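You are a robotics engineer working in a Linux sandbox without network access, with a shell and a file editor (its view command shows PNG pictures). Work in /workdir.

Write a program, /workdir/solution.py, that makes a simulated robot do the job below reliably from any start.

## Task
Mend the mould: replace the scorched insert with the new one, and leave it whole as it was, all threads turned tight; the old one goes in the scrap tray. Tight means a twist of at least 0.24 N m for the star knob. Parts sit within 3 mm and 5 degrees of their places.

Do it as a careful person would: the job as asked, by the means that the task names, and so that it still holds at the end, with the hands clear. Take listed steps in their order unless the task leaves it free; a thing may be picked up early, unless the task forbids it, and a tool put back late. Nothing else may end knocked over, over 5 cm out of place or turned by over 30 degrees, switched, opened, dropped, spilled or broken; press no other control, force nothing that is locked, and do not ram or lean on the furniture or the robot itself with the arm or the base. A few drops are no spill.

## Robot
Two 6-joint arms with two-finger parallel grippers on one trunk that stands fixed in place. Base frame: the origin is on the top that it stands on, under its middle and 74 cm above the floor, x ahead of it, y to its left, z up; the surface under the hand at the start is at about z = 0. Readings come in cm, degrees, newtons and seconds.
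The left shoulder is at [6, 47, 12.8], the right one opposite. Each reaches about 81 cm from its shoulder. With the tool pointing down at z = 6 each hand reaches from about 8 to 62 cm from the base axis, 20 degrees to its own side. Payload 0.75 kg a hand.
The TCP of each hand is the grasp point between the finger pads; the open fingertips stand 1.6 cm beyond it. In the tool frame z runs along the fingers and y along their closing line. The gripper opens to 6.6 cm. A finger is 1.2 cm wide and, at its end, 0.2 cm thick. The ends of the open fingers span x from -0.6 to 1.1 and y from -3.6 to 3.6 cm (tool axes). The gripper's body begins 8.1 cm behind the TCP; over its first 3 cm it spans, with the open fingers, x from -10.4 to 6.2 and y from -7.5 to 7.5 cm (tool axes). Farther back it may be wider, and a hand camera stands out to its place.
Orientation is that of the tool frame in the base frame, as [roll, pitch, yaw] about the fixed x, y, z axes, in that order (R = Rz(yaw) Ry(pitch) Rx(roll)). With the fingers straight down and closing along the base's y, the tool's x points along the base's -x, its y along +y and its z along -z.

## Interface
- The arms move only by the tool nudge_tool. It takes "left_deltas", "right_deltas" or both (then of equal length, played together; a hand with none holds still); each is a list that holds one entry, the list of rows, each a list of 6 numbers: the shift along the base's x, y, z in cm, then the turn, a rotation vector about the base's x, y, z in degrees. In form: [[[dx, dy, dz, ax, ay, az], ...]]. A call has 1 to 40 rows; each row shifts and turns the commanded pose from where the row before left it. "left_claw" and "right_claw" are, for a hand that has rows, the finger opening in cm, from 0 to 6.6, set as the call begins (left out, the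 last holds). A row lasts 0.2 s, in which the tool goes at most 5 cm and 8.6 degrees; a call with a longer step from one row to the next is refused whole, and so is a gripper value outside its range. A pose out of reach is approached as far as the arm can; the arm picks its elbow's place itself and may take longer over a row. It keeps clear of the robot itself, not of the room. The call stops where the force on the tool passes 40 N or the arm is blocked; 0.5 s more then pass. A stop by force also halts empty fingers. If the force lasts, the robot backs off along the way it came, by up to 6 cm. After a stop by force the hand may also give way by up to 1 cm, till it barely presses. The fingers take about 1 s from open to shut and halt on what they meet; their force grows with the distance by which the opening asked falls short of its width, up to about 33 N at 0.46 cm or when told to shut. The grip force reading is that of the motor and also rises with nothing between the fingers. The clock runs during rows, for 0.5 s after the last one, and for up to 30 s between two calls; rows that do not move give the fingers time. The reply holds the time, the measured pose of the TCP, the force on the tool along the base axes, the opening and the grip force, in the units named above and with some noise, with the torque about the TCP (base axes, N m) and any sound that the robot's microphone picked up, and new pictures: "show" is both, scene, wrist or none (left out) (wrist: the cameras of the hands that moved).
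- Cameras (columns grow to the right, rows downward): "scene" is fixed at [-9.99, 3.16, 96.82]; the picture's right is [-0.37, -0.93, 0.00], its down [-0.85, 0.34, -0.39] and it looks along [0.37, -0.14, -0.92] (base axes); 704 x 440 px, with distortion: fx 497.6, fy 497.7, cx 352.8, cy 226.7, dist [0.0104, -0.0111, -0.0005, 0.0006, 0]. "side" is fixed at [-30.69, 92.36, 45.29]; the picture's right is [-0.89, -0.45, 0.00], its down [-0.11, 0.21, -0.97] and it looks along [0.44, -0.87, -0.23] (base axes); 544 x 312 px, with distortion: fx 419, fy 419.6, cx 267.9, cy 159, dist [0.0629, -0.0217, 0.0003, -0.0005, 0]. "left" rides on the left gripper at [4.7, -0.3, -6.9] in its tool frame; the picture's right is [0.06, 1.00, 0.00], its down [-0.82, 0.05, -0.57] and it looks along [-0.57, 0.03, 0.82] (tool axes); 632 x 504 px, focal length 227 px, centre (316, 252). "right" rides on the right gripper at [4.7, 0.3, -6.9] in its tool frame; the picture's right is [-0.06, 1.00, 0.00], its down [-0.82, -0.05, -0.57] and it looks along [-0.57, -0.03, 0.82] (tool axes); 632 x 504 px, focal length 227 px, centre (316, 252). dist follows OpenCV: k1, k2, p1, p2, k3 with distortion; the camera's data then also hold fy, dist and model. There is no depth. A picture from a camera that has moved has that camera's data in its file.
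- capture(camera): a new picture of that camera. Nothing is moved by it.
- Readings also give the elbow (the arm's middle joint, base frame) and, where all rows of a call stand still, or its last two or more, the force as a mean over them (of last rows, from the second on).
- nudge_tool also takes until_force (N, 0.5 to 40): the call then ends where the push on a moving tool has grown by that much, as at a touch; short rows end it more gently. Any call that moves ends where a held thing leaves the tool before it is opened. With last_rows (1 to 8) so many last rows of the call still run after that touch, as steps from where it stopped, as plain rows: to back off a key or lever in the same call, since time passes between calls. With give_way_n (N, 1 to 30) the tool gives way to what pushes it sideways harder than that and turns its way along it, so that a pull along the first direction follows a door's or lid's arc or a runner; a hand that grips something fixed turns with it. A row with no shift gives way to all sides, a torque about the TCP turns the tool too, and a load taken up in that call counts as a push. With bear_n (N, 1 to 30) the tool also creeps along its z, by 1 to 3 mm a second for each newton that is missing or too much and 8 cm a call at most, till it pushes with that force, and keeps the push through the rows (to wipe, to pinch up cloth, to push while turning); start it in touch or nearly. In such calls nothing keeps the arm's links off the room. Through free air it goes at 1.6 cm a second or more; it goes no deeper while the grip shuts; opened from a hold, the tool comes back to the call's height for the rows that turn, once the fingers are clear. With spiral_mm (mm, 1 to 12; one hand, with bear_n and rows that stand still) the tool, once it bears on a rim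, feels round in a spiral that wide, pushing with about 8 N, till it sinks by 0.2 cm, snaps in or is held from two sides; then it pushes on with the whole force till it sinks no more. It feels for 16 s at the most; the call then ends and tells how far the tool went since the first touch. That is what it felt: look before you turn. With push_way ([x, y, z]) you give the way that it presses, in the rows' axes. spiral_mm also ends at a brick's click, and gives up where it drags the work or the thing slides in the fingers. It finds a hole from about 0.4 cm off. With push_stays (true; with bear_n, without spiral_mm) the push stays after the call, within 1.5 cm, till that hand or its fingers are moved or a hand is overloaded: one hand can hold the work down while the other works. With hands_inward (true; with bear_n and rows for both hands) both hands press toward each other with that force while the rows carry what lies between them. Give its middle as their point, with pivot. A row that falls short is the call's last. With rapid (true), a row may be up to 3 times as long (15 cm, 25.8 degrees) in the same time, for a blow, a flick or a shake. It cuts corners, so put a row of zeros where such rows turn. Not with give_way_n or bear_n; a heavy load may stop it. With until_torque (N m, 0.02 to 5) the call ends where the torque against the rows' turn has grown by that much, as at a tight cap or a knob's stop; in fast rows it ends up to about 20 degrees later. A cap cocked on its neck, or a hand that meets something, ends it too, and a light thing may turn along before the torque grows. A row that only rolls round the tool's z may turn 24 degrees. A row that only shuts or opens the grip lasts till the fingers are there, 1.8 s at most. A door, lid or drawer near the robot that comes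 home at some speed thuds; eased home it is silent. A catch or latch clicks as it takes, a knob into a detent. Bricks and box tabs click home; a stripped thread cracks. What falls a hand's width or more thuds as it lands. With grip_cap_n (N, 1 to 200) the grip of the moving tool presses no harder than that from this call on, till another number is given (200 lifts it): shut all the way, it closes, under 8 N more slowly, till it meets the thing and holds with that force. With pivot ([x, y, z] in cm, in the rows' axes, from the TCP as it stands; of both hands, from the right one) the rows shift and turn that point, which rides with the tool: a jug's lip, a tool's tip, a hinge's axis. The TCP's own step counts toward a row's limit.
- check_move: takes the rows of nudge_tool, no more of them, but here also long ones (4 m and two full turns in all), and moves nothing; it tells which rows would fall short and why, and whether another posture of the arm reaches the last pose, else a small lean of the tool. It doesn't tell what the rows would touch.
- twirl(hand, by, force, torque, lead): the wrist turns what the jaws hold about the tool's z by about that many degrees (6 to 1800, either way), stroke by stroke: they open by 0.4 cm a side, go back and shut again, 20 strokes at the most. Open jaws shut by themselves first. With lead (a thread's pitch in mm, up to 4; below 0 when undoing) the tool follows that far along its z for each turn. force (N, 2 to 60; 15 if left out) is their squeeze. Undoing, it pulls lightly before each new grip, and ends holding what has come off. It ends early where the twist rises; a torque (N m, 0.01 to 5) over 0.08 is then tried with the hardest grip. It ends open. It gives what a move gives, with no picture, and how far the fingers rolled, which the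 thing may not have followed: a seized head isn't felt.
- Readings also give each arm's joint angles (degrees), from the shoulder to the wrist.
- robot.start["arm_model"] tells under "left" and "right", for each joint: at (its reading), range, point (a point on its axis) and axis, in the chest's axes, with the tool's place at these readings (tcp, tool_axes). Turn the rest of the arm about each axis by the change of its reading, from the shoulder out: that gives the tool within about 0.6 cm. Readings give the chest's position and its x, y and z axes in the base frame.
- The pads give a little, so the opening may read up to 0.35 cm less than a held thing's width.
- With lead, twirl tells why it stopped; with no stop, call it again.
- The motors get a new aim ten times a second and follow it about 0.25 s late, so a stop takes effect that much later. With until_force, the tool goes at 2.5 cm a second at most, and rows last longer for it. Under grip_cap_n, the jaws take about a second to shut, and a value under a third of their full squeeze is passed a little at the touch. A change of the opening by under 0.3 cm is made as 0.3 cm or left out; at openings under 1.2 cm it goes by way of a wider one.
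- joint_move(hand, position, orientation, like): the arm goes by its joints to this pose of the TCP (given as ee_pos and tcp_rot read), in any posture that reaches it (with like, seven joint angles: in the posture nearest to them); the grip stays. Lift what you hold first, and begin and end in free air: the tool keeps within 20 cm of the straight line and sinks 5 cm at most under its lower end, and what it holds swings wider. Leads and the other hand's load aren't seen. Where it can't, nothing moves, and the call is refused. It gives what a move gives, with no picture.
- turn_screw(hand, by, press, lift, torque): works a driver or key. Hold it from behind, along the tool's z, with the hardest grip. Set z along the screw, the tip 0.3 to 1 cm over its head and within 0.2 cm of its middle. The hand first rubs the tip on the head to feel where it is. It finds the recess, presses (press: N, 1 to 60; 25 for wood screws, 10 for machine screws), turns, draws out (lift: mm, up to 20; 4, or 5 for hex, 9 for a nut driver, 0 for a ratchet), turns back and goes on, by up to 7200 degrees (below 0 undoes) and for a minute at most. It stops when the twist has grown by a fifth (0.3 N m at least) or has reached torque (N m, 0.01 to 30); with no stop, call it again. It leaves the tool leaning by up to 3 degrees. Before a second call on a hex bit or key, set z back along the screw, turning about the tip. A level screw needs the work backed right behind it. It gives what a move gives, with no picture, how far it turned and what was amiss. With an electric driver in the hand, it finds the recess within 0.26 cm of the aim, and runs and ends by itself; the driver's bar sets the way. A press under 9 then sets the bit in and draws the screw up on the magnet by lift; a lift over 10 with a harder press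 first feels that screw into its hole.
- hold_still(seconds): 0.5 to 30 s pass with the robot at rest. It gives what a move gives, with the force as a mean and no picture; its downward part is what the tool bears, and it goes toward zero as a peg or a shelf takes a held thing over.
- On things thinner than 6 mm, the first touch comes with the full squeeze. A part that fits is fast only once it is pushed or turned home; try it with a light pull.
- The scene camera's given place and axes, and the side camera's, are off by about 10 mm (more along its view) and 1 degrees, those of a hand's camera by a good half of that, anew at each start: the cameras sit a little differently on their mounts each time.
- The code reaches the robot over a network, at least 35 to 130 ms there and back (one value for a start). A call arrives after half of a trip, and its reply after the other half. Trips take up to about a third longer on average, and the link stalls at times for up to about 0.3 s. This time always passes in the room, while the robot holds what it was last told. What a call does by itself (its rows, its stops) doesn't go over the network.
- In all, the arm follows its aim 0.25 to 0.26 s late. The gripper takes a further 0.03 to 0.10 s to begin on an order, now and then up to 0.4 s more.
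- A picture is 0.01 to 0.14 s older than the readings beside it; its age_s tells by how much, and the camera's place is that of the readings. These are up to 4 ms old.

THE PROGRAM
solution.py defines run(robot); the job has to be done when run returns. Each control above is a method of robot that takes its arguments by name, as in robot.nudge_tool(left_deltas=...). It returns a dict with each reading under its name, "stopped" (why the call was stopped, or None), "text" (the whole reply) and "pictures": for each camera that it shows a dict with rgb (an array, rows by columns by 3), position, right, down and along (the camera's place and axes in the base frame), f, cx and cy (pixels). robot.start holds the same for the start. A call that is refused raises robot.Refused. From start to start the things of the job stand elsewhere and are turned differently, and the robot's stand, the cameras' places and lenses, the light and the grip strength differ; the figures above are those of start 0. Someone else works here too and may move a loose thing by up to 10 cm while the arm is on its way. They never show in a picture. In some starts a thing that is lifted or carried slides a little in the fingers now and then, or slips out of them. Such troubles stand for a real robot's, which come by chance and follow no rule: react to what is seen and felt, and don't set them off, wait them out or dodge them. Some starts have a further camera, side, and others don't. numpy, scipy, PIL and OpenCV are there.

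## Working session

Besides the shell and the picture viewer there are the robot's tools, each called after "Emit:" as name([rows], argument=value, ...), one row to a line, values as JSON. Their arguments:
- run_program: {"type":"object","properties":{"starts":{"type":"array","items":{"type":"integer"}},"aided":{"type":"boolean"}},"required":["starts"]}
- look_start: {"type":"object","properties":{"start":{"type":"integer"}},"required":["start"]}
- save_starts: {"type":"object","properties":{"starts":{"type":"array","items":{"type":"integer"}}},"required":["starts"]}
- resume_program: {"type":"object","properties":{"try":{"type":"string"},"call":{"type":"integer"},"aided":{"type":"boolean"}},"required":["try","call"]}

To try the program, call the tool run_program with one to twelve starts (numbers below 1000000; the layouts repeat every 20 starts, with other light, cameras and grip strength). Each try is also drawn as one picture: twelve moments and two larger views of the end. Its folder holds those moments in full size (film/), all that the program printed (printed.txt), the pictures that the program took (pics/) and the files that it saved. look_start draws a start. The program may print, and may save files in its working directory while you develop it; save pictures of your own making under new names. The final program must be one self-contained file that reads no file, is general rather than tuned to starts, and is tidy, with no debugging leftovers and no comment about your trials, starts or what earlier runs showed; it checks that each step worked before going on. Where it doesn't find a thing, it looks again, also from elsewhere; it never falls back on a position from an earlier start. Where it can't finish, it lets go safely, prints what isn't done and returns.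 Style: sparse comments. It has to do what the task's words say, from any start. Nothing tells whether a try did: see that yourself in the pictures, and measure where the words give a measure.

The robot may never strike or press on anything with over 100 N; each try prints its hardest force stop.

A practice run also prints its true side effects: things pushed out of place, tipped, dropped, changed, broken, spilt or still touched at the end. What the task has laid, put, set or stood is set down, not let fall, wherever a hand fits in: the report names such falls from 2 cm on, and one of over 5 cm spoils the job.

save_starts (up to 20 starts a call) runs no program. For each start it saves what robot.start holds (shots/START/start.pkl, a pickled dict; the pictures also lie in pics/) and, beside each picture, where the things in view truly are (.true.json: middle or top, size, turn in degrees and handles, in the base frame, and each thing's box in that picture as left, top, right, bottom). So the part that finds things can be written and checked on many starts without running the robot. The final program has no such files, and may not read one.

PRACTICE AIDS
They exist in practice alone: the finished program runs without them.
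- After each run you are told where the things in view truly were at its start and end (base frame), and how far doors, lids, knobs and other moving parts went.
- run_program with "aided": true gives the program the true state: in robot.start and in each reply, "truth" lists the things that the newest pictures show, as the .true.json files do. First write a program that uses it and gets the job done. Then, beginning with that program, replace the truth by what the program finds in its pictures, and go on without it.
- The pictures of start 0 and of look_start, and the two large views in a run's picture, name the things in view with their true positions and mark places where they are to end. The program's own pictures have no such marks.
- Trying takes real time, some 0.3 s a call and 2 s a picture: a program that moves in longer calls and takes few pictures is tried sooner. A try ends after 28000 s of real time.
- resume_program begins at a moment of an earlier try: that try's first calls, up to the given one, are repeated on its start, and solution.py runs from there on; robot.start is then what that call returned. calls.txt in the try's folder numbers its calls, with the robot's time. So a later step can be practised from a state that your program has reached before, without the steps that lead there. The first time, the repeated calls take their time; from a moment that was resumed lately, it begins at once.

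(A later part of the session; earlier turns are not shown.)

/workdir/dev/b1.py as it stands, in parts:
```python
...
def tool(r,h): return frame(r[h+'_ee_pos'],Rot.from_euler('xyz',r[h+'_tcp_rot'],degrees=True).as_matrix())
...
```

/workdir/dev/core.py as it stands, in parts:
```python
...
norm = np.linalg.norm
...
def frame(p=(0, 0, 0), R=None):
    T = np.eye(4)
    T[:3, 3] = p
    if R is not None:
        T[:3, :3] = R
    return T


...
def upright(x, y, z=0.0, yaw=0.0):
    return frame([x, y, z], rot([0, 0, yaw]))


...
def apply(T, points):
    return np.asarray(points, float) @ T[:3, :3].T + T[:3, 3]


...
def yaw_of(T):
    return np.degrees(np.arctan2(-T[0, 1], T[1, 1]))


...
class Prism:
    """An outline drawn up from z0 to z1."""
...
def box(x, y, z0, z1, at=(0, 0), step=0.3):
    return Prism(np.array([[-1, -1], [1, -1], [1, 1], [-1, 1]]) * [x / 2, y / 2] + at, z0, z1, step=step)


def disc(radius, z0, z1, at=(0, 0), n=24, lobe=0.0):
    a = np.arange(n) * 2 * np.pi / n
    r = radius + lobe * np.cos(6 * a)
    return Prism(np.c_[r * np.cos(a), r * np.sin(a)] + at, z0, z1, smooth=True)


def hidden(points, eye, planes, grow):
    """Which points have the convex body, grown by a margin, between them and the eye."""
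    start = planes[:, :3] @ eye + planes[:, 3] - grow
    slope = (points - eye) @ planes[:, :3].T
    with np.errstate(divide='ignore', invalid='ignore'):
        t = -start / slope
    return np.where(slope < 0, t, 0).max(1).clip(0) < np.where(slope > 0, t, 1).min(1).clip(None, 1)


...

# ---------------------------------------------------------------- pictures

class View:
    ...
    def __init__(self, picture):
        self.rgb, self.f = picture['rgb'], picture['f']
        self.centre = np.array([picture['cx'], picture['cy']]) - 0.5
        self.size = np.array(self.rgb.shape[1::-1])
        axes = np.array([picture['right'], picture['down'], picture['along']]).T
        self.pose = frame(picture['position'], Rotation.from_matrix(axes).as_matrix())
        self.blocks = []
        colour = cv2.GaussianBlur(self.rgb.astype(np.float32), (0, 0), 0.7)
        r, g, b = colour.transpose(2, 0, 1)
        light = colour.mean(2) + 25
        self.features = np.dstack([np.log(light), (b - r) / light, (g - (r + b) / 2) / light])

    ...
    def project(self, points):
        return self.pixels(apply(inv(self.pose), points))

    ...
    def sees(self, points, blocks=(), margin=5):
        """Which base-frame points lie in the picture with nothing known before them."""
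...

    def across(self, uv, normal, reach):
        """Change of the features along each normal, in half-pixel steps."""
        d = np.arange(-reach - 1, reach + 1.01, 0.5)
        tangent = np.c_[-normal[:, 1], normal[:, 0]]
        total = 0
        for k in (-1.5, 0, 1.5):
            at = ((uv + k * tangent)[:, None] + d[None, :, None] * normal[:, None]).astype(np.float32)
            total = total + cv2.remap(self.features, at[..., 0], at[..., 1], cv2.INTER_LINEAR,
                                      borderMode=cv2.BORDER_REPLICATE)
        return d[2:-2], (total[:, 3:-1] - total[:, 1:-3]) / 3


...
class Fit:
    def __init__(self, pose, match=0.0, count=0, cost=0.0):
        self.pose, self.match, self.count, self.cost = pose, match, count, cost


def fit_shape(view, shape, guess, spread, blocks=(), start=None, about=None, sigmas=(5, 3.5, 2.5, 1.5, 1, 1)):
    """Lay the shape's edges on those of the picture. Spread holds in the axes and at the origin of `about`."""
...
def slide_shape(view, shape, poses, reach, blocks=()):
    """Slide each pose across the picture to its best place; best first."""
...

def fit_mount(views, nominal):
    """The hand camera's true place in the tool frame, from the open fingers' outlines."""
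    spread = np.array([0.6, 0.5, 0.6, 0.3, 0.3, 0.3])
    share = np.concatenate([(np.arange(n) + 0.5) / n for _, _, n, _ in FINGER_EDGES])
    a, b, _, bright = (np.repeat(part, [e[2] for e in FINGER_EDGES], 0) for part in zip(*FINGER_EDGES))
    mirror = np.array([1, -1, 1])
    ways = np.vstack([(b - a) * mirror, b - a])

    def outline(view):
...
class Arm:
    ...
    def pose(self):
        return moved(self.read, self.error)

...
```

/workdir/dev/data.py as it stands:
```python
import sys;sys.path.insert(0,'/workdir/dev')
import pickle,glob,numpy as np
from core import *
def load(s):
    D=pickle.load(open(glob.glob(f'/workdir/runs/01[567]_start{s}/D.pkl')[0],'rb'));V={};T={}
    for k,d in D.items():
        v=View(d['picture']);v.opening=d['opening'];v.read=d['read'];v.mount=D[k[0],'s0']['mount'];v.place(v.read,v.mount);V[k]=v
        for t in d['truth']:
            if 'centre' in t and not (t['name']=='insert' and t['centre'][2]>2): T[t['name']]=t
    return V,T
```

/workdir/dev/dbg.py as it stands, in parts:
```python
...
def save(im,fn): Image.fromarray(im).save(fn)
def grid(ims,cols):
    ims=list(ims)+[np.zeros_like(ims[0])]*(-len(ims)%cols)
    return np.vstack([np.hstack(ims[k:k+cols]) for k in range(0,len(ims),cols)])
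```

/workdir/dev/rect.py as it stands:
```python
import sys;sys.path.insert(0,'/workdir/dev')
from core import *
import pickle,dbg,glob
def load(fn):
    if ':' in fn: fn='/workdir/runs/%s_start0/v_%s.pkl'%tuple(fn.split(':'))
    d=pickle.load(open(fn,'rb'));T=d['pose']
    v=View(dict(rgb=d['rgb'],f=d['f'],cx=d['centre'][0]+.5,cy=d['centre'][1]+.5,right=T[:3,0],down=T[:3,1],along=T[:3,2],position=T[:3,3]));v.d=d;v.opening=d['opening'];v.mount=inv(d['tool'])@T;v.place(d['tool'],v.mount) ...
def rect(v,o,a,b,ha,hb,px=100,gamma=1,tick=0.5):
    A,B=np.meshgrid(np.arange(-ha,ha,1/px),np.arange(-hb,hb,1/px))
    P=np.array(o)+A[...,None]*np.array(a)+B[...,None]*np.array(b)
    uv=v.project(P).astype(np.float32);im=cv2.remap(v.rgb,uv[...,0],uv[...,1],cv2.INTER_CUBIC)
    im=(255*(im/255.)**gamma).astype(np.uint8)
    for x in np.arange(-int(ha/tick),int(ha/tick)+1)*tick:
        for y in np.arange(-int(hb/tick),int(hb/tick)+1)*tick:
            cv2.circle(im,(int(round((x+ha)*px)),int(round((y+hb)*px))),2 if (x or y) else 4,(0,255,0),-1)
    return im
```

```bash
cd /workdir; cat runs/012_start0/solution.py; cut -c1-200 runs/012_start0/log.txt | grep -v '^settle' | head -70; cat runs/009_start0/solution.py;  cut -c1-200 runs/009_start0/log.txt | grep -v '^settle' | tail -32
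```

```text
import sys;sys.path.insert(0,'/workdir/dev')
from exp import *
PLATE=[box(5.6,18.4,0,1.4),disc(1.2,1.4,3.7),disc(.56,1.39,1.4,(0,7.4)),disc(.56,1.39,1.4,(0,-7.4))]
def run(robot):
    E=Ex.load(robot,'/workdir/runs/011_start0/ck_seated.pkl');E.M=upright(20.9,-1.25);M=E.M[:3,3]
    a=E.L;p=np.array([24.1,21.7,0])
    def T(n): E.truth(a.reply,[n])
    a.go(hand_down(p+[0,0,9],0));a.claw(4.5)
    v=a.look();f=fit_shape(v,PLATE,upright(*p),[.5,.5,.2,1,1,2]);E.note('plate',f.pose[:3,3],turn_of(f.pose[:3,:3]),f.match);p=np.r_[f.pose[:2,3],0]
    a.settle(hand_down(p+[0,0,5],0));a.settle(hand_down(p+[0,0,3.3],0))
    v=a.look();f=fit_shape(v,PLATE,f.pose,[.3,.3,.2,1,1,1]);E.note('plate',f.pose[:3,3],turn_of(f.pose[:3,:3]),f.match)
    a.claw(0,rows=1,grip_cap_n=200);E.state(a,'grip')
    H=inv(a.pose)@f.pose
    def inhand(v,H):
        f=fit_shape(v,PLATE,v.tool@H,[.3,.3,.3,3,3,3]);H=inv(v.tool)@f.pose;E.note('inhand',H[:3,3],turn_of(rot([0,180,0])@H[:3,:3]),f.match);return H
    a.go(hand_down(p+[0,0,7],0));v=a.look();E.snap(a,v,'p0');H=inhand(v,H);T('mould top plate');E.state(a,'lifted')
    a.go(hand_down(p+[0,0,12.5],0),hand_down(M+[0,0,12.5],0));v=a.look();H=inhand(v,H);T('mould top plate')
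    for k,off in enumerate([(0,0),(.15,0),(0,.2),(-.25,-.2),(0,0)]):
        for z in (7.5,6.6):
            a.settle(upright(M[0]+off[0],M[1]+off[1],z)@inv(H),.08,.15)
            v=E.loc(a,BOL,blocks=blocks_of(PLATE[:2],a.pose@H));H=inhand(v,H);T('mould top plate');T('mould bolster')
        E.snap(a,v,'p%da'%k)
        E.lower(a,upright(M[0]+off[0],M[1]+off[1],3.5)@inv(H),step=.3,push=7)
        v=E.loc(a,BOL,blocks=blocks_of(PLATE[:2],a.pose@H));H=inhand(v,H);T('mould top plate');T('mould bolster');E.snap(a,v,'p%db'%k)
        if k==4: break
        g=a.pose
        for dz in (1,2,3.5):
            a.go(shifted(g,[0,0,dz]));E.state(a,'out')
    a.claw(4.5);E.state(a,'open');a.go(hand_down(M+[0,0,13],0));E.loc(a,BOL+PL);T('mould top plate');T('mould bolster')
    E.check('plateon')
plate [24.04 21.86 -0.04] [-0.06  0.19  0.05] 0.52
plate [24.06 21.84 -0.02] [-0.02  0.54 -0.06] 0.46
grip pose [ 3.11 23.1   3.14] yaw -0.09 z-axis [-0.04 -0.09] w 2.80 F [0.22 2.01 4.78] [-0.31, -0.05, 0.0] 32.90 None 727.50
inhand [-0.07 -0.    3.15] [-0.54  0.42  0.  ] 0.52
   T mould top plate [24.0, 21.9, 5.6] -89.00 0 [3.7, 7.4] {}
lifted pose [ 3.   23.26  6.9 ] yaw 0.11 z-axis [-0.14  0.32] w 2.80 F [  1.28  -0.89 -10.19] [-0.13, -0.12, -0.01] 32.80 None 729.60
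inhand [-0.07 -0.    3.16] [-0.54  0.51 -0.02] 0.52
   T mould top plate [20.9, -1.1, 10.4] -90.00 1 [8.5, 12.4] {}
loc left [-0.09  0.14  0.05 -0.61  1.07  1.69] 0.67 81 pose [-0.09 -0.09 10.7 ]
inhand [-0.07 -0.    3.16] [-0.5   0.62 -0.02] 0.51
   T mould top plate [20.9, -1.4, 9.4] -90.00 1 [7.4, 11.3] {}
   T mould bolster [20.9, -1.2, 3.1] -90.00 0 [0.0, 6.1] {}
loc left [-0.08  0.12  0.05 -0.67  1.04  1.72] 0.67 80 pose [-0.1  -0.08  9.81]
inhand [-0.07 -0.01  3.17] [-0.49  0.69 -0.02] 0.52
   T mould top plate [20.9, -1.4, 8.5] -90.00 1 [6.6, 10.3] {}
   T mould bolster [20.9, -1.2, 3.1] -90.00 0 [0.0, 6.1] {}
low 0.92 pose [ 0.01 -0.    9.72] yaw -0.06 z-axis [0.87 0.31] w 2.80 F [ 0.6  -1.91 -1.53] [0.13, 0.13, 0.03] 32.10 None 742.80
low 0.94 pose [-0.05 -0.05  9.39] yaw -0.07 z-axis [0.67 0.31] w 2.80 F [ 0.27 -0.96 -1.15] [0.2, -0.02, -0.03] 33.00 None 744.00
low 1.19 pose [-0.13 -0.03  8.83] yaw 0.04 z-axis [0.56 0.72] w 2.80 F [-0.55  2.95 -2.79] [0.04, 0.09, 0.01] 33.00 None 745.50
low 2.87 pose [-0.06 -0.08  8.68] yaw 0.04 z-axis [0.96 0.52] w 2.80 F [ 2.42 -6.79 -4.4 ] [0.11, 0.12, -0.01] 32.40 None 746.70
low 2.49 pose [-0.15 -0.07  8.35] yaw 0.13 z-axis [0.76 0.32] w 2.80 F [ 2.22 -8.9  -3.6 ] [0.16, 0.0, -0.02] 33.00 None 747.90
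low 0.91 pose [-0.1  -0.04  8.16] yaw 0.03 z-axis [0.57 0.22] w 2.80 F [-0.03 -0.09 -1.51] [0.01, -0.02, 0.0] 33.30 None 749.20
low 0.62 pose [-0.09 -0.02  8.13] yaw 0.03 z-axis [0.57 0.32] w 2.80 F [-0.88  6.5   2.19] [-0.48, 0.05, -0.06] 33.20 None 750.40
low 0.91 pose [-0.1   0.02  7.54] yaw 0.14 z-axis [0.96 0.52] w 2.80 F [ 0.78 -0.27 -1.26] [0.18, 0.06, -0.04] 32.80 None 751.60
low 0.90 pose [-0.09 -0.    7.12] yaw -0.36 z-axis [0.87 0.5 ] w 2.80 F [ 0.27 -0.44 -1.26] [0.16, -0.02, 0.0] 32.90 None 752.80
low 0.69 pose [-0.08  0.01  6.97] yaw -0.16 z-axis [0.87 0.41] w 2.80 F [0.47 0.   5.04] [-0.09, 0.1, -0.09] 33.20 None 754.00
low 0.38 pose [-0.07  0.01  6.97] yaw -0.06 z-axis [0.77 0.41] w 2.80 F [-2.2   9.34  3.07] [-0.49, -0.14, -0.15] 33.10 None 755.30
low 0.08 pose [-0.07  0.01  6.97] yaw -0.07 z-axis [0.67 0.41] w 2.80 F [-2.49 12.96  6.26] [-0.42, -0.09, -0.15] 33.50 None 756.50
loc left [-0.14  0.1   0.06 -0.7   0.61  1.83] 0.44 154 pose [-0.13 -0.01  6.97]
inhand [-0.06 -0.    3.15] [-0.81  0.95 -0.02] 0.45
   T mould top plate [20.9, -1.3, 5.6] -90.00 0 [3.8, 7.5] {}
   T mould bolster [20.9, -1.3, 3.1] -90.00 0 [0.0, 6.1] {}
out pose [-0.1  -0.1   7.93] yaw 0.36 z-axis [0.99 0.9 ] w 2.80 F [ 1.  -0.1 -7.3] [0.05, -0.06, -0.11] 33.40 None 758.60
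out pose [-0.18 -0.05  9.03] yaw 0.05 z-axis [1.   0.09] w 2.80 F [ 0.8 -2.4 -9.7] [-0.13, -0.12, -0.02] 32.60 None 759.60
out pose [-0.21  0.13 10.53] yaw 0.05 z-axis [0.8  0.49] w 2.80 F [ 0.6 -1.5 -8.7] [-0.2, -0.02, 0.01] 33.30 None 760.70
loc left [-0.17  0.13  0.08 -0.61  0.67  1.66] 0.68 83 pose [ 0.03  0.01 10.73]
inhand [-0.05  0.02  3.16] [-0.49  1.06 -0.18] 0.51
   T mould top plate [21.0, -1.3, 9.4] -90.00 1 [7.4, 11.3] {}
   T mould bolster [20.9, -1.3, 3.1] -90.00 0 [0.0, 6.1] {}
loc left [-0.14  0.14  0.07 -0.61  0.61  1.69] 0.67 81 pose [ 0.05 -0.02  9.7 ]
inhand [-0.05  0.01  3.17] [-0.39  1.17 -0.16] 0.52
   T mould top plate [21.1, -1.3, 8.3] -90.00 1 [6.4, 10.3] {}
   T mould bolster [20.9, -1.3, 3.1] -90.00 0 [0.0, 6.1] {}
low 2.58 pose [ 0.1  -0.02  9.44] yaw 0.12 z-axis [1.3  0.39] w 2.80 F [ 3.24 -9.64 -3.29] [0.19, 0.03, -0.01] 33.00 None 768.00
low 0.85 pose [0.03 0.02 9.06] yaw 0.11 z-axis [1.2  0.29] w 2.80 F [ 0.28 -1.13 -1.48] [0.16, -0.02, -0.02] 32.90 None 769.20
low 0.83 pose [ 0.04 -0.06  8.73] yaw 0.11 z-axis [1.2  0.29] w 2.80 F [ 0.4  -0.69 -1.48] [0.2, 0.0, -0.04] 32.70 None 770.40
low 0.87 pose [ 0.01 -0.05  8.31] yaw 0.52 z-axis [1.09 0.6 ] w 2.80 F [0.25 0.66 1.15] [-0.24, 0.09, -0.02] 32.90 None 771.60
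low 2.34 pose [ 0.03 -0.04  8.21] yaw 0.32 z-axis [1.2  0.39] w 2.80 F [ 2.79 -9.38 -0.59] [0.05, 0.12, 0.03] 32.10 None 772.80
low 0.45 pose [ 0.06 -0.04  8.19] yaw 0.01 z-axis [1.3  0.08] w 2.80 F [ 0.85 -4.05 13.  ] [0.25, 0.09, 0.01] 33.20 None 774.10
loc left [-0.15  0.1   0.08 -0.69  0.63  1.72] 0.66 79 pose [ 0.05 -0.07  8.2 ]
inhand [0.   0.01 3.15] [-0.57  2.58  0.18] 0.49
   T mould top plate [21.1, -1.4, 6.9] -90.00 1 [5.0, 8.8] {}
   T mould bolster [20.9, -1.3, 3.1] -90.00 0 [0.0, 6.1] {}
out pose [0.01 0.04 8.99] yaw 0.05 z-axis [1.18 0.4 ] w 2.80 F [ 0.4 -1.  -9.9] [-0.19, -0.04, 0.03] 33.00 None 776.10
out pose [ 0.09 -0.07 10.3 ] yaw -0.27 z-axis [ 1.29 -0.21] w 2.80 F [ 1.3 -4.9 -7.7] [0.08, -0.04, 0.01] 33.10 None 777.20
out pose [ 0.03 -0.04 11.79] yaw 0.24 z-axis [1.18 0.21] w 2.80 F [ 0.3 -2.1 -8. ] [-0.1, 0.01, -0.04] 32.40 None 778.40
loc left [-0.15  0.12  0.05 -0.63  0.61  1.7 ] 0.67 83 pose [-0.14  0.15 10.7 ]
inhand [-0.   -0.01  3.14] [-0.48  2.42  0.19] 0.51
   T mould top plate [20.9, -1.1, 9.4] -90.00 1 [7.5, 11.2] {}
   T mould bolster [20.9, -1.3, 3.1] -90.00 0 [0.0, 6.1] {}
loc left [-0.16  0.11  0.05 -0.68  0.63  1.75] 0.44 160 pose [-0.19  0.19  9.56]
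inhand [ 0.   -0.01  3.14] [-0.4   2.52  0.21] 0.51
   T mould top plate [20.9, -1.1, 8.2] -90.00 0 [6.3, 10.1] {}
   T mould bolster [20.9, -1.3, 3.1] -90.00 0 [0.0, 6.1] {}
low 1.10 pose [-0.18  0.15  9.04] yaw -0.08 z-axis [2.39 0.8 ] w 2.80 F [-1.57  4.27 -3.34] [-0.07, -0.03, 0.01] 33.10 None 784.80
low 3.55 pose [-0.21  0.19  8.56] yaw -0.10 z-axis [2.49 0.4 ] w 2.80 F [  3.58 -15.43  -5.28] [0.16, 0.02, 0.04] 33.50 None 786.00
low 1.20 pose [-0.19  0.21  8.22] yaw -0.61 z-axis [2.49 0.17] w 2.80 F [ 0.99 -3.74  0.58] [-0.21, 0.09, 0.05] 33.00 None 787.20
low 1.10 pose [-0.06  0.13  8.12] yaw 0.08 z-axis [2.58 0.01] w 2.80 F [-1.31  0.42 -0.04] [0.23, 0.08, 0.02] 33.10 None 788.40
low 0.65 pose [-0.11  0.11  8.08] yaw -0.31 z-axis [ 2.79 -0.01] w 2.80 F [ 0.71 -3.85  1.71] [0.3, 0.12, 0.05] 33.30 None 789.60
low 0.33 pose [-0.16  0.11  8.1 ] yaw -0.31 z-axis [2.69 0.09] w 2.80 F [-1.01  2.73  0.75] [-0.63, -0.14, 0.01] 32.80 None 790.90
import sys;sys.path.insert(0,'/workdir/dev')
from exp import *
def down(E,a,step,n,limit):
    for i in range(n):
        a.play_rows([shifted(a.command,[0,0,-step])],still=2);E.state(a,'down %.2f'%(a.command[2,3]-a.read[2,3]))
        if a.force[2]>limit: break
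def run(robot):
    E=Ex.load(robot,'/workdir/runs/008_start0/ck_knobsoff.pkl');M=E.M[:3,3]
    a=E.R
    a.take(robot.start)
    E.sync(a,hand_down([18,-30,20],0))
    a.claw(6.6)
    a=E.L;a.claw(6.6)
    a.go(hand_down(M+[0,0,15],-90));E.snap(a,E.loc(a,BOL+PL,True),'pl15')
    a.go(hand_down(M+[0,0,9.5],-90));E.snap(a,E.loc(a,BOL+PL),'pl9')
    a.settle(hand_down(M+[0,0,7.5],-90));E.loc(a,BOL+PL)
    a.settle(hand_down(M+[0,0,5.6],-90));E.snap(a,E.loc(a,BOL+PL),'pl5');E.state(a,'before')
    a.claw(0,rows=1,grip_cap_n=200);E.state(a,'grip');E.snap(a,a.look(),'plgrip');E.truth(a.reply)
    for j in range(14):
        a.play_rows([shifted(a.command,[0,0,.3])],still=2);E.state(a,'lift %.2f'%(a.command[2,3]-a.read[2,3]))
        if a.force[2]<-20: break
    E.snap(a,a.look(),'pllift');E.truth(a.reply)
    a.go(hand_down(M+[0,0,11],-90));E.snap(a,a.look(),'plup');E.truth(a.reply);E.state(a,'up')
    p=np.array([24,22,0])
    a.go(hand_down(p+[0,0,10],-90));a.go(hand_down(p+[0,0,3],-90));a.settle(hand_down(p+[0,0,3],-90),.2,.2);E.snap(a,a.look(),'plover');E.truth(a.reply)
    down(E,a,.25,20,7);a.claw(6.6);E.state(a,'open');a.go(hand_down(p+[0,0,10],-90));E.snap(a,a.look(),'pltable');E.truth(a.reply)
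    a.go(hand_down([18,33,18],0))
    E.check('plateoff')
    a=E.R
    for tag,pos,yaw in [('o1',[-3,0,16],0),('o2',[0,-3,14],90),('o3',[0,-1.4,9],90),('o4',[0,-1.4,6],90),('o5',[0,0,9],0)]:
        a.go(hand_down(M+pos,yaw));v=E.loc(a,BOL,tag=='o1');E.snap(a,v,tag)
    E.truth(a.reply)
    a.go(hand_down(M+[-4,0,16],0),hand_down(M+[2,0,16],0,-25));E.snap(a,a.look(),'leaf')
    E.check('looked')
   T insert [14.7, -15.0, 1.2] 101.00 0 [0.0, 2.4] {}
   T mould top plate [20.9, -1.0, 9.9] -90.00 5 [7.2, 12.6] {}
   T star knob [14.1, 20.1, 1.2] 82.00 0 [0.0, 2.3] {}
   T star knob [15.1, 3.2, 1.4] 53.00 59 [-1.1, 3.8] {}
   T mould bolster [21.0, -1.0, 3.1] -90.00 0 [0.0, 6.1] {}
up pose [-0.12  0.27  9.85] yaw -90.02 z-axis [-0.54  1.31] w 5.56 F [ 0.65 -1.89 -9.29] [-0.19, -0.01, 0.05] 32.80 None 393.10
   T insert [21.0, 3.2, 2.6] -90.00 0 [1.4, 3.8] {}
   T insert [21.0, 0.4, 2.6] -90.00 0 [1.4, 3.8] {}
   T insert [14.7, -15.0, 1.2] 101.00 0 [0.0, 2.4] {}
   T insert [21.0, -5.2, 2.6] -90.00 0 [1.4, 3.8] {}
   T mould top plate [24.0, 21.7, 3.0] -89.00 4 [0.5, 5.5] {}
   T star knob [14.1, 20.1, 1.2] 82.00 0 [0.0, 2.3] {}
   T star knob [15.1, 3.2, 1.4] 53.00 59 [-1.1, 3.8] {}
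   T scorched insert [21.0, -2.4, 2.6] -90.00 0 [1.4, 3.8] {}
   T mould bolster [21.0, -1.0, 3.1] -90.00 0 [0.0, 6.1] {}
down 0.10 pose [ 3.   23.07  2.7 ] yaw -90.01 z-axis [-0.04  0.21] w 5.56 F [ 0.35 -0.75 -0.49] [0.18, 0.09, 0.0] 32.70 None 402.50
down 0.12 pose [ 3.04 23.01  2.43] yaw -90.01 z-axis [-0.04  0.21] w 5.56 F [-0.02  1.04  0.91] [-0.13, 0.13, -0.03] 32.70 None 403.70
down -0.01 pose [ 3.06 22.91  2.31] yaw -90.10 z-axis [ 0.06 -0.09] w 5.56 F [0.44 1.05 2.02] [-0.12, 0.16, -0.05] 32.80 None 404.90
down -0.06 pose [ 3.08 22.91  2.11] yaw -90.10 z-axis [ 0.16 -0.09] w 5.56 F [0.97 0.35 2.56] [-0.15, 0.15, -0.04] 32.80 None 406.20
down -0.08 pose [ 3.09 22.92  1.88] yaw -90.10 z-axis [ 0.16 -0.19] w 5.56 F [0.54 0.04 2.14] [-0.14, 0.18, -0.03] 33.40 None 407.40
down -0.23 pose [ 3.07 22.92  1.78] yaw -90.10 z-axis [ 0.16 -0.09] w 5.56 F [ 0.55  2.03 14.01] [0.28, 0.69, -0.04] 33.10 None 408.60
open pose [ 3.21 22.9   1.69] yaw -90.10 z-axis [ 0.36 -0.09] w 6.52 F [ 2.66  1.9  10.76] [0.0, 0.3, -0.01] 0.00 None 410.60
   T insert [21.0, 3.2, 2.6] -90.00 0 [1.4, 3.8] {}
   T insert [21.0, 0.4, 2.6] -90.00 0 [1.4, 3.8] {}
   T insert [14.7, -15.0, 1.2] 101.00 0 [0.0, 2.4] {}
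   T insert [21.0, -5.2, 2.6] -90.00 0 [1.4, 3.8] {}
   T mould top plate [24.1, 21.7, 1.8] -90.00 0 [0.0, 3.7] {}
   T star knob [14.1, 20.1, 1.2] 82.00 0 [0.0, 2.3] {}
   T star knob [15.1, 3.2, 1.4] 53.00 59 [-1.1, 3.8] {}
   T scorched insert [21.0, -2.4, 2.6] -90.00 0 [1.4, 3.8] {}
   T mould bolster [21.0, -1.0, 3.1] -90.00 0 [0.0, 6.1] {}
CHECK plateoff call 257 real 65.30
```

```bash
cd /workdir; cut -c1-330 runs/014_start1/log.txt | grep -v '^settle' | grep -v '^loc' | tail -42; grep -c . runs/014_start1/calls.txt; cat runs/014_start1/printed.txt | tail -5
```

```text
left 2 -145.0:-0.25 -142.9:-0.20 -140.6:-0.16 -138.4:-0.17 -136.5:-0.16 -134.4:-0.13 -132.1:-0.08 -129.9:-0.07 -128.3:-0.08 -126.0:-0.12
end pose [0.33 7.39 7.86] yaw 159.94 z-axis [ 0.31 -0.18] w 3.17 F [ 2.3 -0.9  0.8] [0.23, -0.15, -0.12] 32.80 None 58.20
   T mould top plate [21.0, -6.0, 5.7] -90.00 0 [3.8, 7.5] {}
   T star knob [21.0, 1.4, 6.4] -153.00 0 [5.3, 7.6] {}
   T star knob [21.0, -13.4, 6.3] -90.00 0 [5.2, 7.5] {}
   T mould bolster [21.0, -6.0, 3.1] -90.00 0 [0.0, 6.1] {}
grip pose [-0.04 -7.45  7.28] yaw -80.01 z-axis [-0.1  -0.04] w 3.13 F [-0.09  0.72  3.74] [-0.06, -0.09, 0.01] 33.30 None 83.80
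right 2 -143.4:-0.09 -141.4:-0.07 -139.5:-0.05 -137.6:-0.10 -135.5:-0.09 -133.2:-0.04 -131.3:-0.06 -129.3:-0.08 -127.5:-0.06 -125.3:-0.06
end pose [-0.05 -7.46  7.28] yaw -60.27 z-axis [-0.24  0.01] w 3.13 F [-0.6 -3.3  4.5] [0.15, -0.17, -0.06] 33.30 None 94.20
right -2 -126.7:0.11 -128.6:0.07 -130.7:0.10 -132.8:0.10 -134.4:0.08 -136.5:0.13 -138.5:0.05 -140.5:0.11 -142.8:0.05 -144.4:0.10
end pose [-0.04 -7.45  7.28] yaw -79.21 z-axis [-0.19 -0.09] w 3.13 F [0.  0.2 2. ] [0.12, 0.01, 0.1] 33.20 None 108.20
right -4 91.5:0.09 87.5:0.16 83.9:0.18 79.9:0.20 75.9:0.22 72.6:0.34 68.2:0.32 64.9:0.44
end pose [ 0.03 -7.54  7.21] yaw 130.38 z-axis [ 0.12 -0.33] w 2.97 F [-1.4 -3.2  0.8] [0.13, -0.18, 0.44] 32.60 None 121.80
   T mould top plate [21.0, -6.0, 5.7] -90.00 0 [3.8, 7.6] {}
   T star knob [21.0, 1.4, 6.4] -153.00 0 [5.3, 7.6] {}
   T star knob [21.0, -13.4, 6.3] -117.00 0 [5.2, 7.5] {}
   T mould bolster [21.0, -6.0, 3.1] -90.00 0 [0.0, 6.1] {}
stopped stopped in row 2 (left hand): the force on the tool passed its limit at 43 N (the readings are from after the stop); the commanded pose is now the measured one
stopped stopped in row 2 (left hand): the force on the tool passed its limit at 40 N (the readings are from after the stop); the commanded pose is now the measured one
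stopped stopped in row 2 (left hand): the force on the tool passed its limit at 43 N (the readings are from after the stop); the commanded pose is now the measured one
stopped stopped in row 3 (left hand): the force on the tool passed its limit at 42 N (the readings are from after the stop); the commanded pose is now the measured one
grip pose [-0.01  7.34  8.8 ] yaw 79.90 z-axis [0.59 1.3 ] w 0.00 F [-3.59  9.28 -1.84] [-0.19, -0.05, 0.02] 26.00 None 153.60
left -10 138.5:0.02 128.1:0.03 118.6:0.01 108.5:0.02 98.5:0.00 88.8:0.01 78.6:0.00 68.2:0.05 58.0:-0.01 48.2:0.03 37.8:0.02 27.8:0.02 17.4:-0.01 7.6:0.03 -2.5:0.03 -12.8:0.00 -22.7:0.06 -32.7:0.06 -43.1:0.02 -53.3:0.05 -63.3:0.02 -73.1:0.04 -82.9:0.04 -92.9:0.03 -103.1:0.03 -113.0:0.01 -123.1:0.00 -133.0:0.04
end pose [0.01 7.39 8.8 ] yaw 160.31 z-axis [-1.47  0.64] w 0.00 F [-2.9  6.  -0.2] [-0.01, 0.0, 0.04] 25.60 None 182.90
left -3 -135.9:0.03 -139.1:0.02 -142.1:0.03 -144.9:0.05 -147.9:0.06 -150.4:0.02 -153.7:0.08 -156.6:0.03 -159.3:-0.01 -162.4:0.04
end pose [0.08 7.36 8.7 ] yaw 130.49 z-axis [-0.88  1.11] w 0.00 F [-2.6  5.   0.2] [-0.06, -0.02, 0.04] 25.90 None 193.30
   T mould top plate [21.0, -6.0, 5.7] -90.00 0 [3.8, 7.6] {}
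   T star knob [21.0, 1.4, 6.5] -129.00 0 [5.3, 7.6] {}
   T star knob [21.0, -13.4, 6.3] -117.00 0 [5.2, 7.5] {}
   T mould bolster [21.0, -6.0, 3.1] -90.00 0 [0.0, 6.1] {}
grip pose [ 0.03 -7.33  7.68] yaw 59.88 z-axis [-0.14  0.07] w 3.20 F [ 1.88  3.21 -3.16] [-0.01, 0.26, 0.03] 32.90 None 215.40
right 2 -3.4:-0.17 -1.6:-0.11 -0.1:-0.21 2.5:-0.12 4.5:-0.16 6.5:-0.09 8.6:-0.15 10.9:-0.05 12.8:0.01 14.6:-0.04 16.6:-0.09 18.8:-0.07
end pose [-0.04 -7.34  7.69] yaw 83.53 z-axis [ 0.07 -0.09] w 3.20 F [ 0.   1.5 -3.7] [-0.07, 0.02, -0.07] 32.80 None 227.90
right -3 16.4:0.11 14.0:0.17 11.0:0.16 8.3:0.21 5.5:0.24 2.5:0.24 -0.8:0.23 -3.5:0.27 -6.1:0.33 -9.4:0.30 -12.5:0.23 -15.6:0.22 -18.2:0.28 -21.8:0.18 -24.8:0.22 -27.9:0.09 -30.6:0.21 -32.7:0.34 -35.6:0.37 -37.8:0.44
end pose [ 0.1  -7.41  7.75] yaw 26.39 z-axis [0.01 0.27] w 2.99 F [ 2.   3.6 -0.2] [-0.34, -0.3, 0.44] 33.30 None 248.80
CHECK x call 197 real 256.37
right -3 -40.6:0.50 -43.8:0.56 -46.5:0.56 -49.4:0.53 -52.2:0.65 -54.5:0.81 -57.5:0.80 -60.3:0.86 -63.6:0.78 -67.0:0.78 -69.9:0.78 -73.3:0.77 -76.2:0.75 -79.2:0.66 -82.0:0.69 -85.7:0.67 -88.4:0.61 -92.7:0.45 -94.3:0.64 -96.6:0.80 -101.9:0.32 -104.4:0.42 -107.3:0.48 -110.4:0.43 -113.1:0.48 -116.1:0.50 -120.0:0.36 -122.9:0.40 -126.
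end pose [-0.52 -6.89  7.78] yaw -62.23 z-axis [0.41 1.95] w 2.95 F [-0.7  7.  -4.7] [-0.11, 0.14, 0.82] 33.40 None 280.10
   T mould top plate [21.0, -6.0, 5.7] -90.00 1 [3.8, 7.6] {}
   T star knob [21.0, 1.4, 6.5] -54.00 0 [5.3, 7.6] {}
   T star knob [21.0, -13.4, 6.3] -168.00 0 [5.2, 7.5] {}
   T mould bolster [21.0, -6.0, 3.1] -90.00 0 [0.0, 6.1] {}
231
```

```bash
cd /workdir; python3 - <<'E'
s=open('dev/core.py').read()
s=s.replace('''def hidden(points''','''def ring(radius, z, at=(0, 0), n=16):
    return disc(radius, z - 0.01, z, at, n)


def placed(shape, T):
    return [Prism(p.outline @ T[:2, :2].T + T[:2, 3], p.z0 + T[2, 3], p.z1 + T[2, 3], p.smooth) for p in shape]


def hidden(points''')
s=s.replace('''# ---------------------------------------------------------------- pictures
''','''STUDS, POCKETS = (7.4, -7.4), (4.2, 1.4, -1.4, -4.2)
POCKET_FLOOR, POCKET_RIM, PLATE_SEAT, KNOB_SEAT, STUD_TOP = 1.4, 2.6, 3.8, 5.25, 6.1
PITCH, THREAD = 0.125, 2160
BOLSTER = [box(9, 19, 0, POCKET_RIM)]
RIMS = [box(3.1, 2.3, POCKET_RIM - 0.01, POCKET_RIM, (0, y)) for y in POCKETS]
STUD = [disc(0.5, POCKET_RIM, 4.9, n=12), disc(0.4, 4.9, STUD_TOP - 0.05, n=12)]
INSERT = [box(2.2, 3.0, 0, 2.4, step=0.15), ring(0.5, 2.4, (0, 0.8)), ring(0.5, 2.4, (0, -0.8))]
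PLATE = [box(5.6, 18.4, 0, 1.45), disc(1.35, 1.45, 3.53), ring(1.21, 3.7, n=24), ring(0.475, 3.7, n=12),
         ring(0.56, 1.45, (0, STUDS[0])), ring(0.56, 1.45, (0, STUDS[1]))]
KNOB = [disc(1.585, 1.05, 2.05, n=60, lobe=0.1), disc(0.98, 0, 1.05), disc(0.51, 2.24, 2.25, n=6)]
ROUND_KNOB = [disc(1.6, 1.05, 2.05), disc(0.98, 0, 1.05)]
TRAY = [box(11.8, 8.8, 2.79, 2.8)]


# ---------------------------------------------------------------- pictures
''')
s=s.replace('''        self.pose, self.match, self.count, self.cost = pose, match, count, cost
''','''        self.pose, self.match, self.count = pose, match, count
        self.score = 0.2 * match * min(count, 200) - 3 * np.log1p(cost / 6)
''')
s=s.replace('''def fit_mount(''','''def best_fit(view, shape, guess, spread, reach, poses=None, blocks=(), about=None, tries=3):
    starts = slide_shape(view, shape, poses or [guess], reach, blocks)[:tries]
    return max((fit_shape(view, shape, guess, spread, blocks, start, about) for start in [guess] + starts),
               key=lambda fit: fit.score)


def fit_mount(''')
s=s.replace('''        colour = cv2.GaussianBlur(self.rgb.astype(np.float32), (0, 0), 0.7)
''','''        tone = np.log(cv2.GaussianBlur(self.rgb.astype(np.float32), (0, 0), 1.2) + 8)
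        self.tone = np.dstack([tone.mean(2), tone[..., 0] - tone[..., 2], tone[..., 1] - tone[..., 2]])
        colour = cv2.GaussianBlur(self.rgb.astype(np.float32), (0, 0), 0.7)
''')
s=s.replace('''    def across(self''','''    def tones(self, points, blocks=()):
        """Brightness, redness and greenness at these points; nan where they are not seen."""
        flat = points.reshape(-1, 3)
        seen = self.sees(flat, blocks)
        u, v = np.round(self.project(flat[seen])).astype(int).T
        tones = np.full(flat.shape, np.nan)
        tones[seen] = self.tone[v, u]
        return tones.reshape(points.shape)

    def across(self''')
open('dev/core.py','w').write(s)
E
cat > dev/t1.py <<'E'
import sys;sys.path.insert(0,'/workdir/dev')
import data,dbg,time
from core import *
sh=BOLSTER+placed(PLATE[:4],upright(0,0,3.8))+[p for y in STUDS for p in placed(ROUND_KNOB,upright(0,y,5.25))]
G=np.moveaxis(np.mgrid[4:24:1.,-30:31:1.,0:1],0,-1)[:,:,0]
for s in range(40+int(sys.argv[1]),60,2):
    V,T=data.load(s);c=np.array(T['mould top plate']['centre'][:2]);out=[];t=time.time()
    for a in ('left','right'):
        tab=np.nanmedian(V[a,'s0'].tones(G).reshape(-1,3),0)
        for k in ('s0','s1'):
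            v=V[a,k]
            P=np.mgrid[8:44:4.,-20:21:4.,5:6].reshape(3,-1).T
            d=v.tones(P)-tab
            P=P[(d[:,0]>.15)&(d[:,1]<.5)]
            poses=[upright(x,y,0,yaw) for x,y,_ in P for yaw in range(-88,90,8)]
            st=slide_shape(v,sh,poses,16)[:12]
            fs=[fit_shape(v,sh,t0,[1,1,1,4,4,4],about=frame(v.tool[:3,3])) for t0 in st]
            good=[f for f in fs if norm(f.pose[:2,3]-c)<5 and abs(yaw_of(f.pose))<10];bad=[f for f in fs if f not in good]
            g=max(good,key=lambda f:f.match*f.count,default=Fit(None));b=max(bad,key=lambda f:f.match*f.count,default=Fit(None))
            out.append('%d: %.2f/%d | %.2f/%d'%(len(P),g.match,g.count,b.match,b.count))
    print(s,c,'   '.join(out),'%.0fs'%(time.time()-t),flush=True)
E
export OMP_NUM_THREADS=1 OPENBLAS_NUM_THREADS=1; python3 dev/t1.py 0 > /tmp/a.txt & python3 dev/t1.py 1 > /tmp/b.txt; wait; sort /tmp/a.txt /tmp/b.txt
```

```text
40 [21. -1.] 17: 0.58/469 | 0.27/434   18: 0.61/318 | 0.26/502   11: 0.57/465 | 0.30/430   10: 0.58/338 | 0.12/429 12s
41 [21. -6.] 19: 0.51/514 | 0.27/462   21: 0.46/504 | 0.15/525   14: 0.45/449 | 0.19/502   11: 0.43/450 | 0.16/469 14s
42 [26.  4.] 12: 0.59/527 | 0.20/458   17: 0.52/446 | 0.21/555   12: 0.51/439 | 0.30/501   9: 0.43/469 | 0.22/453 12s
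43 [16.  4.] 20: 0.00/0 | 0.18/510   18: 0.00/0 | 0.20/466   36: 0.53/467 | 0.28/383   21: 0.00/0 | 0.19/517 19s
44 [16.  4.] 21: 0.40/452 | 0.24/366   16: 0.00/0 | 0.13/555   16: 0.56/466 | 0.23/523   7: 0.24/262 | 0.23/435 14s
45 [31. -6.] 4: 0.42/253 | 0.25/391   9: 0.52/517 | 0.24/458   9: 0.57/522 | 0.34/471   8: 0.53/452 | 0.27/423 8s
46 [26.  4.] 15: 0.47/481 | 0.00/0   17: 0.43/444 | 0.13/545   8: 0.21/453 | 0.26/443   11: 0.25/547 | 0.22/456 12s
47 [26. -1.] 13: 0.65/382 | 0.32/562   12: 0.56/467 | 0.20/467   12: 0.54/454 | 0.29/485   12: 0.46/455 | 0.19/525 11s
48 [31. -1.] 6: 0.52/277 | 0.27/415   17: 0.25/469 | 0.11/542   3: 0.47/419 | 0.28/478   8: 0.42/463 | 0.12/455 10s
49 [21. -1.] 16: 0.62/467 | 0.29/516   12: 0.67/242 | 0.29/361   14: 0.50/465 | 0.21/550   10: 0.58/209 | 0.20/556 14s
50 [26.  4.] 8: 0.65/545 | 0.40/559   22: 0.59/444 | 0.26/424   12: 0.56/490 | 0.17/585   7: 0.25/516 | 0.12/466 13s
51 [26.  4.] 10: 0.55/486 | 0.32/577   14: 0.47/444 | 0.15/453   12: 0.58/407 | 0.30/533   5: 0.27/469 | 0.13/453 10s
52 [26.  4.] 12: 0.59/458 | 0.23/467   11: 0.50/444 | 0.22/464   12: 0.19/370 | 0.17/410   12: 0.42/470 | 0.16/543 11s
53 [31. -1.] 3: 0.54/358 | 0.15/382   8: 0.46/468 | 0.21/549   6: 0.53/354 | 0.22/340   18: 0.47/457 | 0.18/455 8s
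54 [26. -6.] 17: 0.59/446 | 0.25/476   11: 0.27/481 | 0.21/420   14: 0.54/490 | 0.30/519   12: 0.50/397 | 0.20/400 12s
55 [26.  4.] 15: 0.64/573 | 0.00/0   12: 0.55/444 | 0.30/605   7: 0.40/408 | 0.17/446   15: 0.27/469 | 0.18/422 11s
56 [26.  4.] 17: 0.58/574 | 0.22/504   10: 0.52/445 | 0.19/483   12: 0.57/361 | 0.19/436   7: 0.48/470 | 0.11/407 13s
57 [21. -6.] 14: 0.44/516 | 0.23/463   12: 0.45/317 | 0.13/540   14: 0.56/433 | 0.29/429   11: 0.50/283 | 0.20/351 14s
58 [31.  4.] 13: 0.58/454 | 0.20/465   17: 0.56/455 | 0.27/511   10: 0.62/310 | 0.29/514   10: 0.54/468 | 0.20/454 16s
59 [26. -6.] 5: 0.56/403 | 0.26/460   11: 0.47/468 | 0.15/396   8: 0.51/486 | 0.30/508   23: 0.42/448 | 0.18/466 13s
```

```bash
cd /workdir; python3 - <<'E'
import sys;sys.path.insert(0,'dev')
import rect,dbg,data
from core import *
ims=[]
for n in ('009:o1','009:o2','010:o1','010:o2','010:o3','010:o5','010:t0','010:t1'):
    try: v=rect.load(n)
    except Exception as e: continue
    M=v.d['M']
    G=np.moveaxis(np.mgrid[4:24:1.,-30:31:1.,0:1],0,-1)[:,:,0];tab=np.nanmedian(v.tones(G).reshape(-1,3),0)
    print(n,tab)
    for y in POCKETS:
        P=np.array([[x,y+dy,3.8] for x in (-1.2,-.4,.4,1.2) for dy in (-.8,.8)])
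        print('   ',y,np.nanmedian(v.tones(apply(M,P)),0)-tab)
    ims.append(v.rgb[:330])
dbg.save(dbg.grid(ims,3),'m1.png')
for s in range(40,60):
    V,T=data.load(s);o=[]
    for a in('left','right'):
        tab=np.nanmedian(V[a,'s0'].tones(G).reshape(-1,3),0);d=(V[a,'s0'].tone-tab)[:200]
        m=(d[...,1]>.6)&(d[...,2]>.4);r=(d[...,1]>.6)&(d[...,2]<.4)
        o+=[np.median(d[m],0) if m.sum()>30 else None,np.median(d[r],0) if r.sum()>200 else None]
    print(s,*o)
E
```

```text
010:o1 [ 4.86 -0.14 -0.07]
    4.2 [0.07 1.25 0.91]
    1.4 [0.35 1.04 0.8 ]
    -1.4 [-0.84  0.88  0.38]
    -4.2 [0.43 0.88 0.7 ]
010:o2 [ 4.9  -0.17 -0.08]
    4.2 [-0.48  1.34  0.92]
    1.4 [-0.39  1.38  0.97]
    -1.4 [-1.21  0.97  0.42]
    -4.2 [-0.52  1.37  0.97]
010:o3 [ 5.01 -0.17 -0.08]
    4.2 [-0.81  1.51  1.05]
    1.4 [-0.65  1.47  1.03]
    -1.4 [-1.48  1.07  0.47]
    -4.2 [-0.43  1.36  0.96]
010:o5 [ 4.92 -0.   -0.  ]
    4.2 [-0.46  1.22  0.91]
    1.4 [-0.5  1.2  0.9]
    -1.4 [-0.99  0.81  0.37]
    -4.2 [0.02 1.16 0.88]
010:t0 [ 4.84 -0.05 -0.03]
    4.2 [-0.39  0.85  0.57]
    1.4 [-0.54  1.19  0.84]
    -1.4 [-0.86  0.85  0.53]
    -4.2 [-0.2   0.59  0.37]
010:t1 [ 4.94 -0.15 -0.07]
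    4.2 [-0.5   0.96  0.62]
    1.4 [-0.56  1.23  0.84]
    -1.4 [-0.87  0.97  0.59]
    -4.2 [-0.24  0.72  0.44]
40 [-0.4   1.1   0.79] [-0.46  1.37  0.19] [0.02 1.14 0.82] [-0.37  1.16  0.17]
41 [-0.49  1.06  0.77] [-0.69  1.4   0.19] [0.14 1.07 0.79] [-0.4   1.26  0.16]
42 [0.07 0.92 0.62] [-0.32  1.29  0.18] [0.05 1.05 0.75] [-0.38  0.95  0.16]
43 [-0.07  1.13  0.8 ] [-0.28  1.29  0.19] [-0.72  0.86  0.62] [-0.24  1.09  0.15]
44 None [-0.25  1.26  0.17] [-0.02  1.15  0.82] [-0.25  0.98  0.15]
45 [-0.12  1.11  0.79] [-0.41  1.34  0.18] [0.14 0.72 0.54] [-0.21  1.1   0.16]
46 [0.17 0.74 0.49] [-0.34  1.3   0.18] [-0.78  0.73  0.44] [-0.74  0.66  0.37]
47 [0.1  1.07 0.76] [-0.45  1.32  0.18] [-0.72  0.7   0.43] [-0.37  1.13  0.16]
48 [-0.53  1.05  0.76] None [-0.06  0.78  0.55] [-0.73  0.67  0.39]
49 [-0.1   1.15  0.81] [-0.32  1.34  0.2 ] [0.04 0.87 0.58] [-0.3   1.2   0.18]
50 [0.21 0.98 0.71] [-0.42  1.36  0.18] [-1.14  0.71  0.42] [-0.65  1.02  0.17]
51 [0.08 0.77 0.5 ] [-0.5   1.4   0.19] [0.15 0.92 0.69] None
52 [0.18 0.7  0.55] [-0.32  1.28  0.18] [-1.17  0.69  0.42] [-0.75  0.66  0.35]
53 None [-0.39  1.3   0.18] [-0.74  0.69  0.4 ] [-0.67  0.73  0.18]
54 [-0.3   1.14  0.83] [-0.42  1.34  0.18] [0.18 1.14 0.83] [-0.28  1.15  0.16]
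55 [-0.03  1.1   0.76] None [-0.3   1.06  0.76] [-0.76  0.64  0.37]
56 None [-0.14  1.07  0.16] [-1.19  0.7   0.41] [-0.18  1.04  0.16]
57 None [-0.59  1.36  0.18] None [-0.43  1.24  0.17]
58 [0.36 0.84 0.64] None [-0.73  0.69  0.41] [-0.81  0.66  0.38]
59 [-0.45  1.04  0.75] [-0.49  1.32  0.18] [0.26 0.76 0.59] None
```

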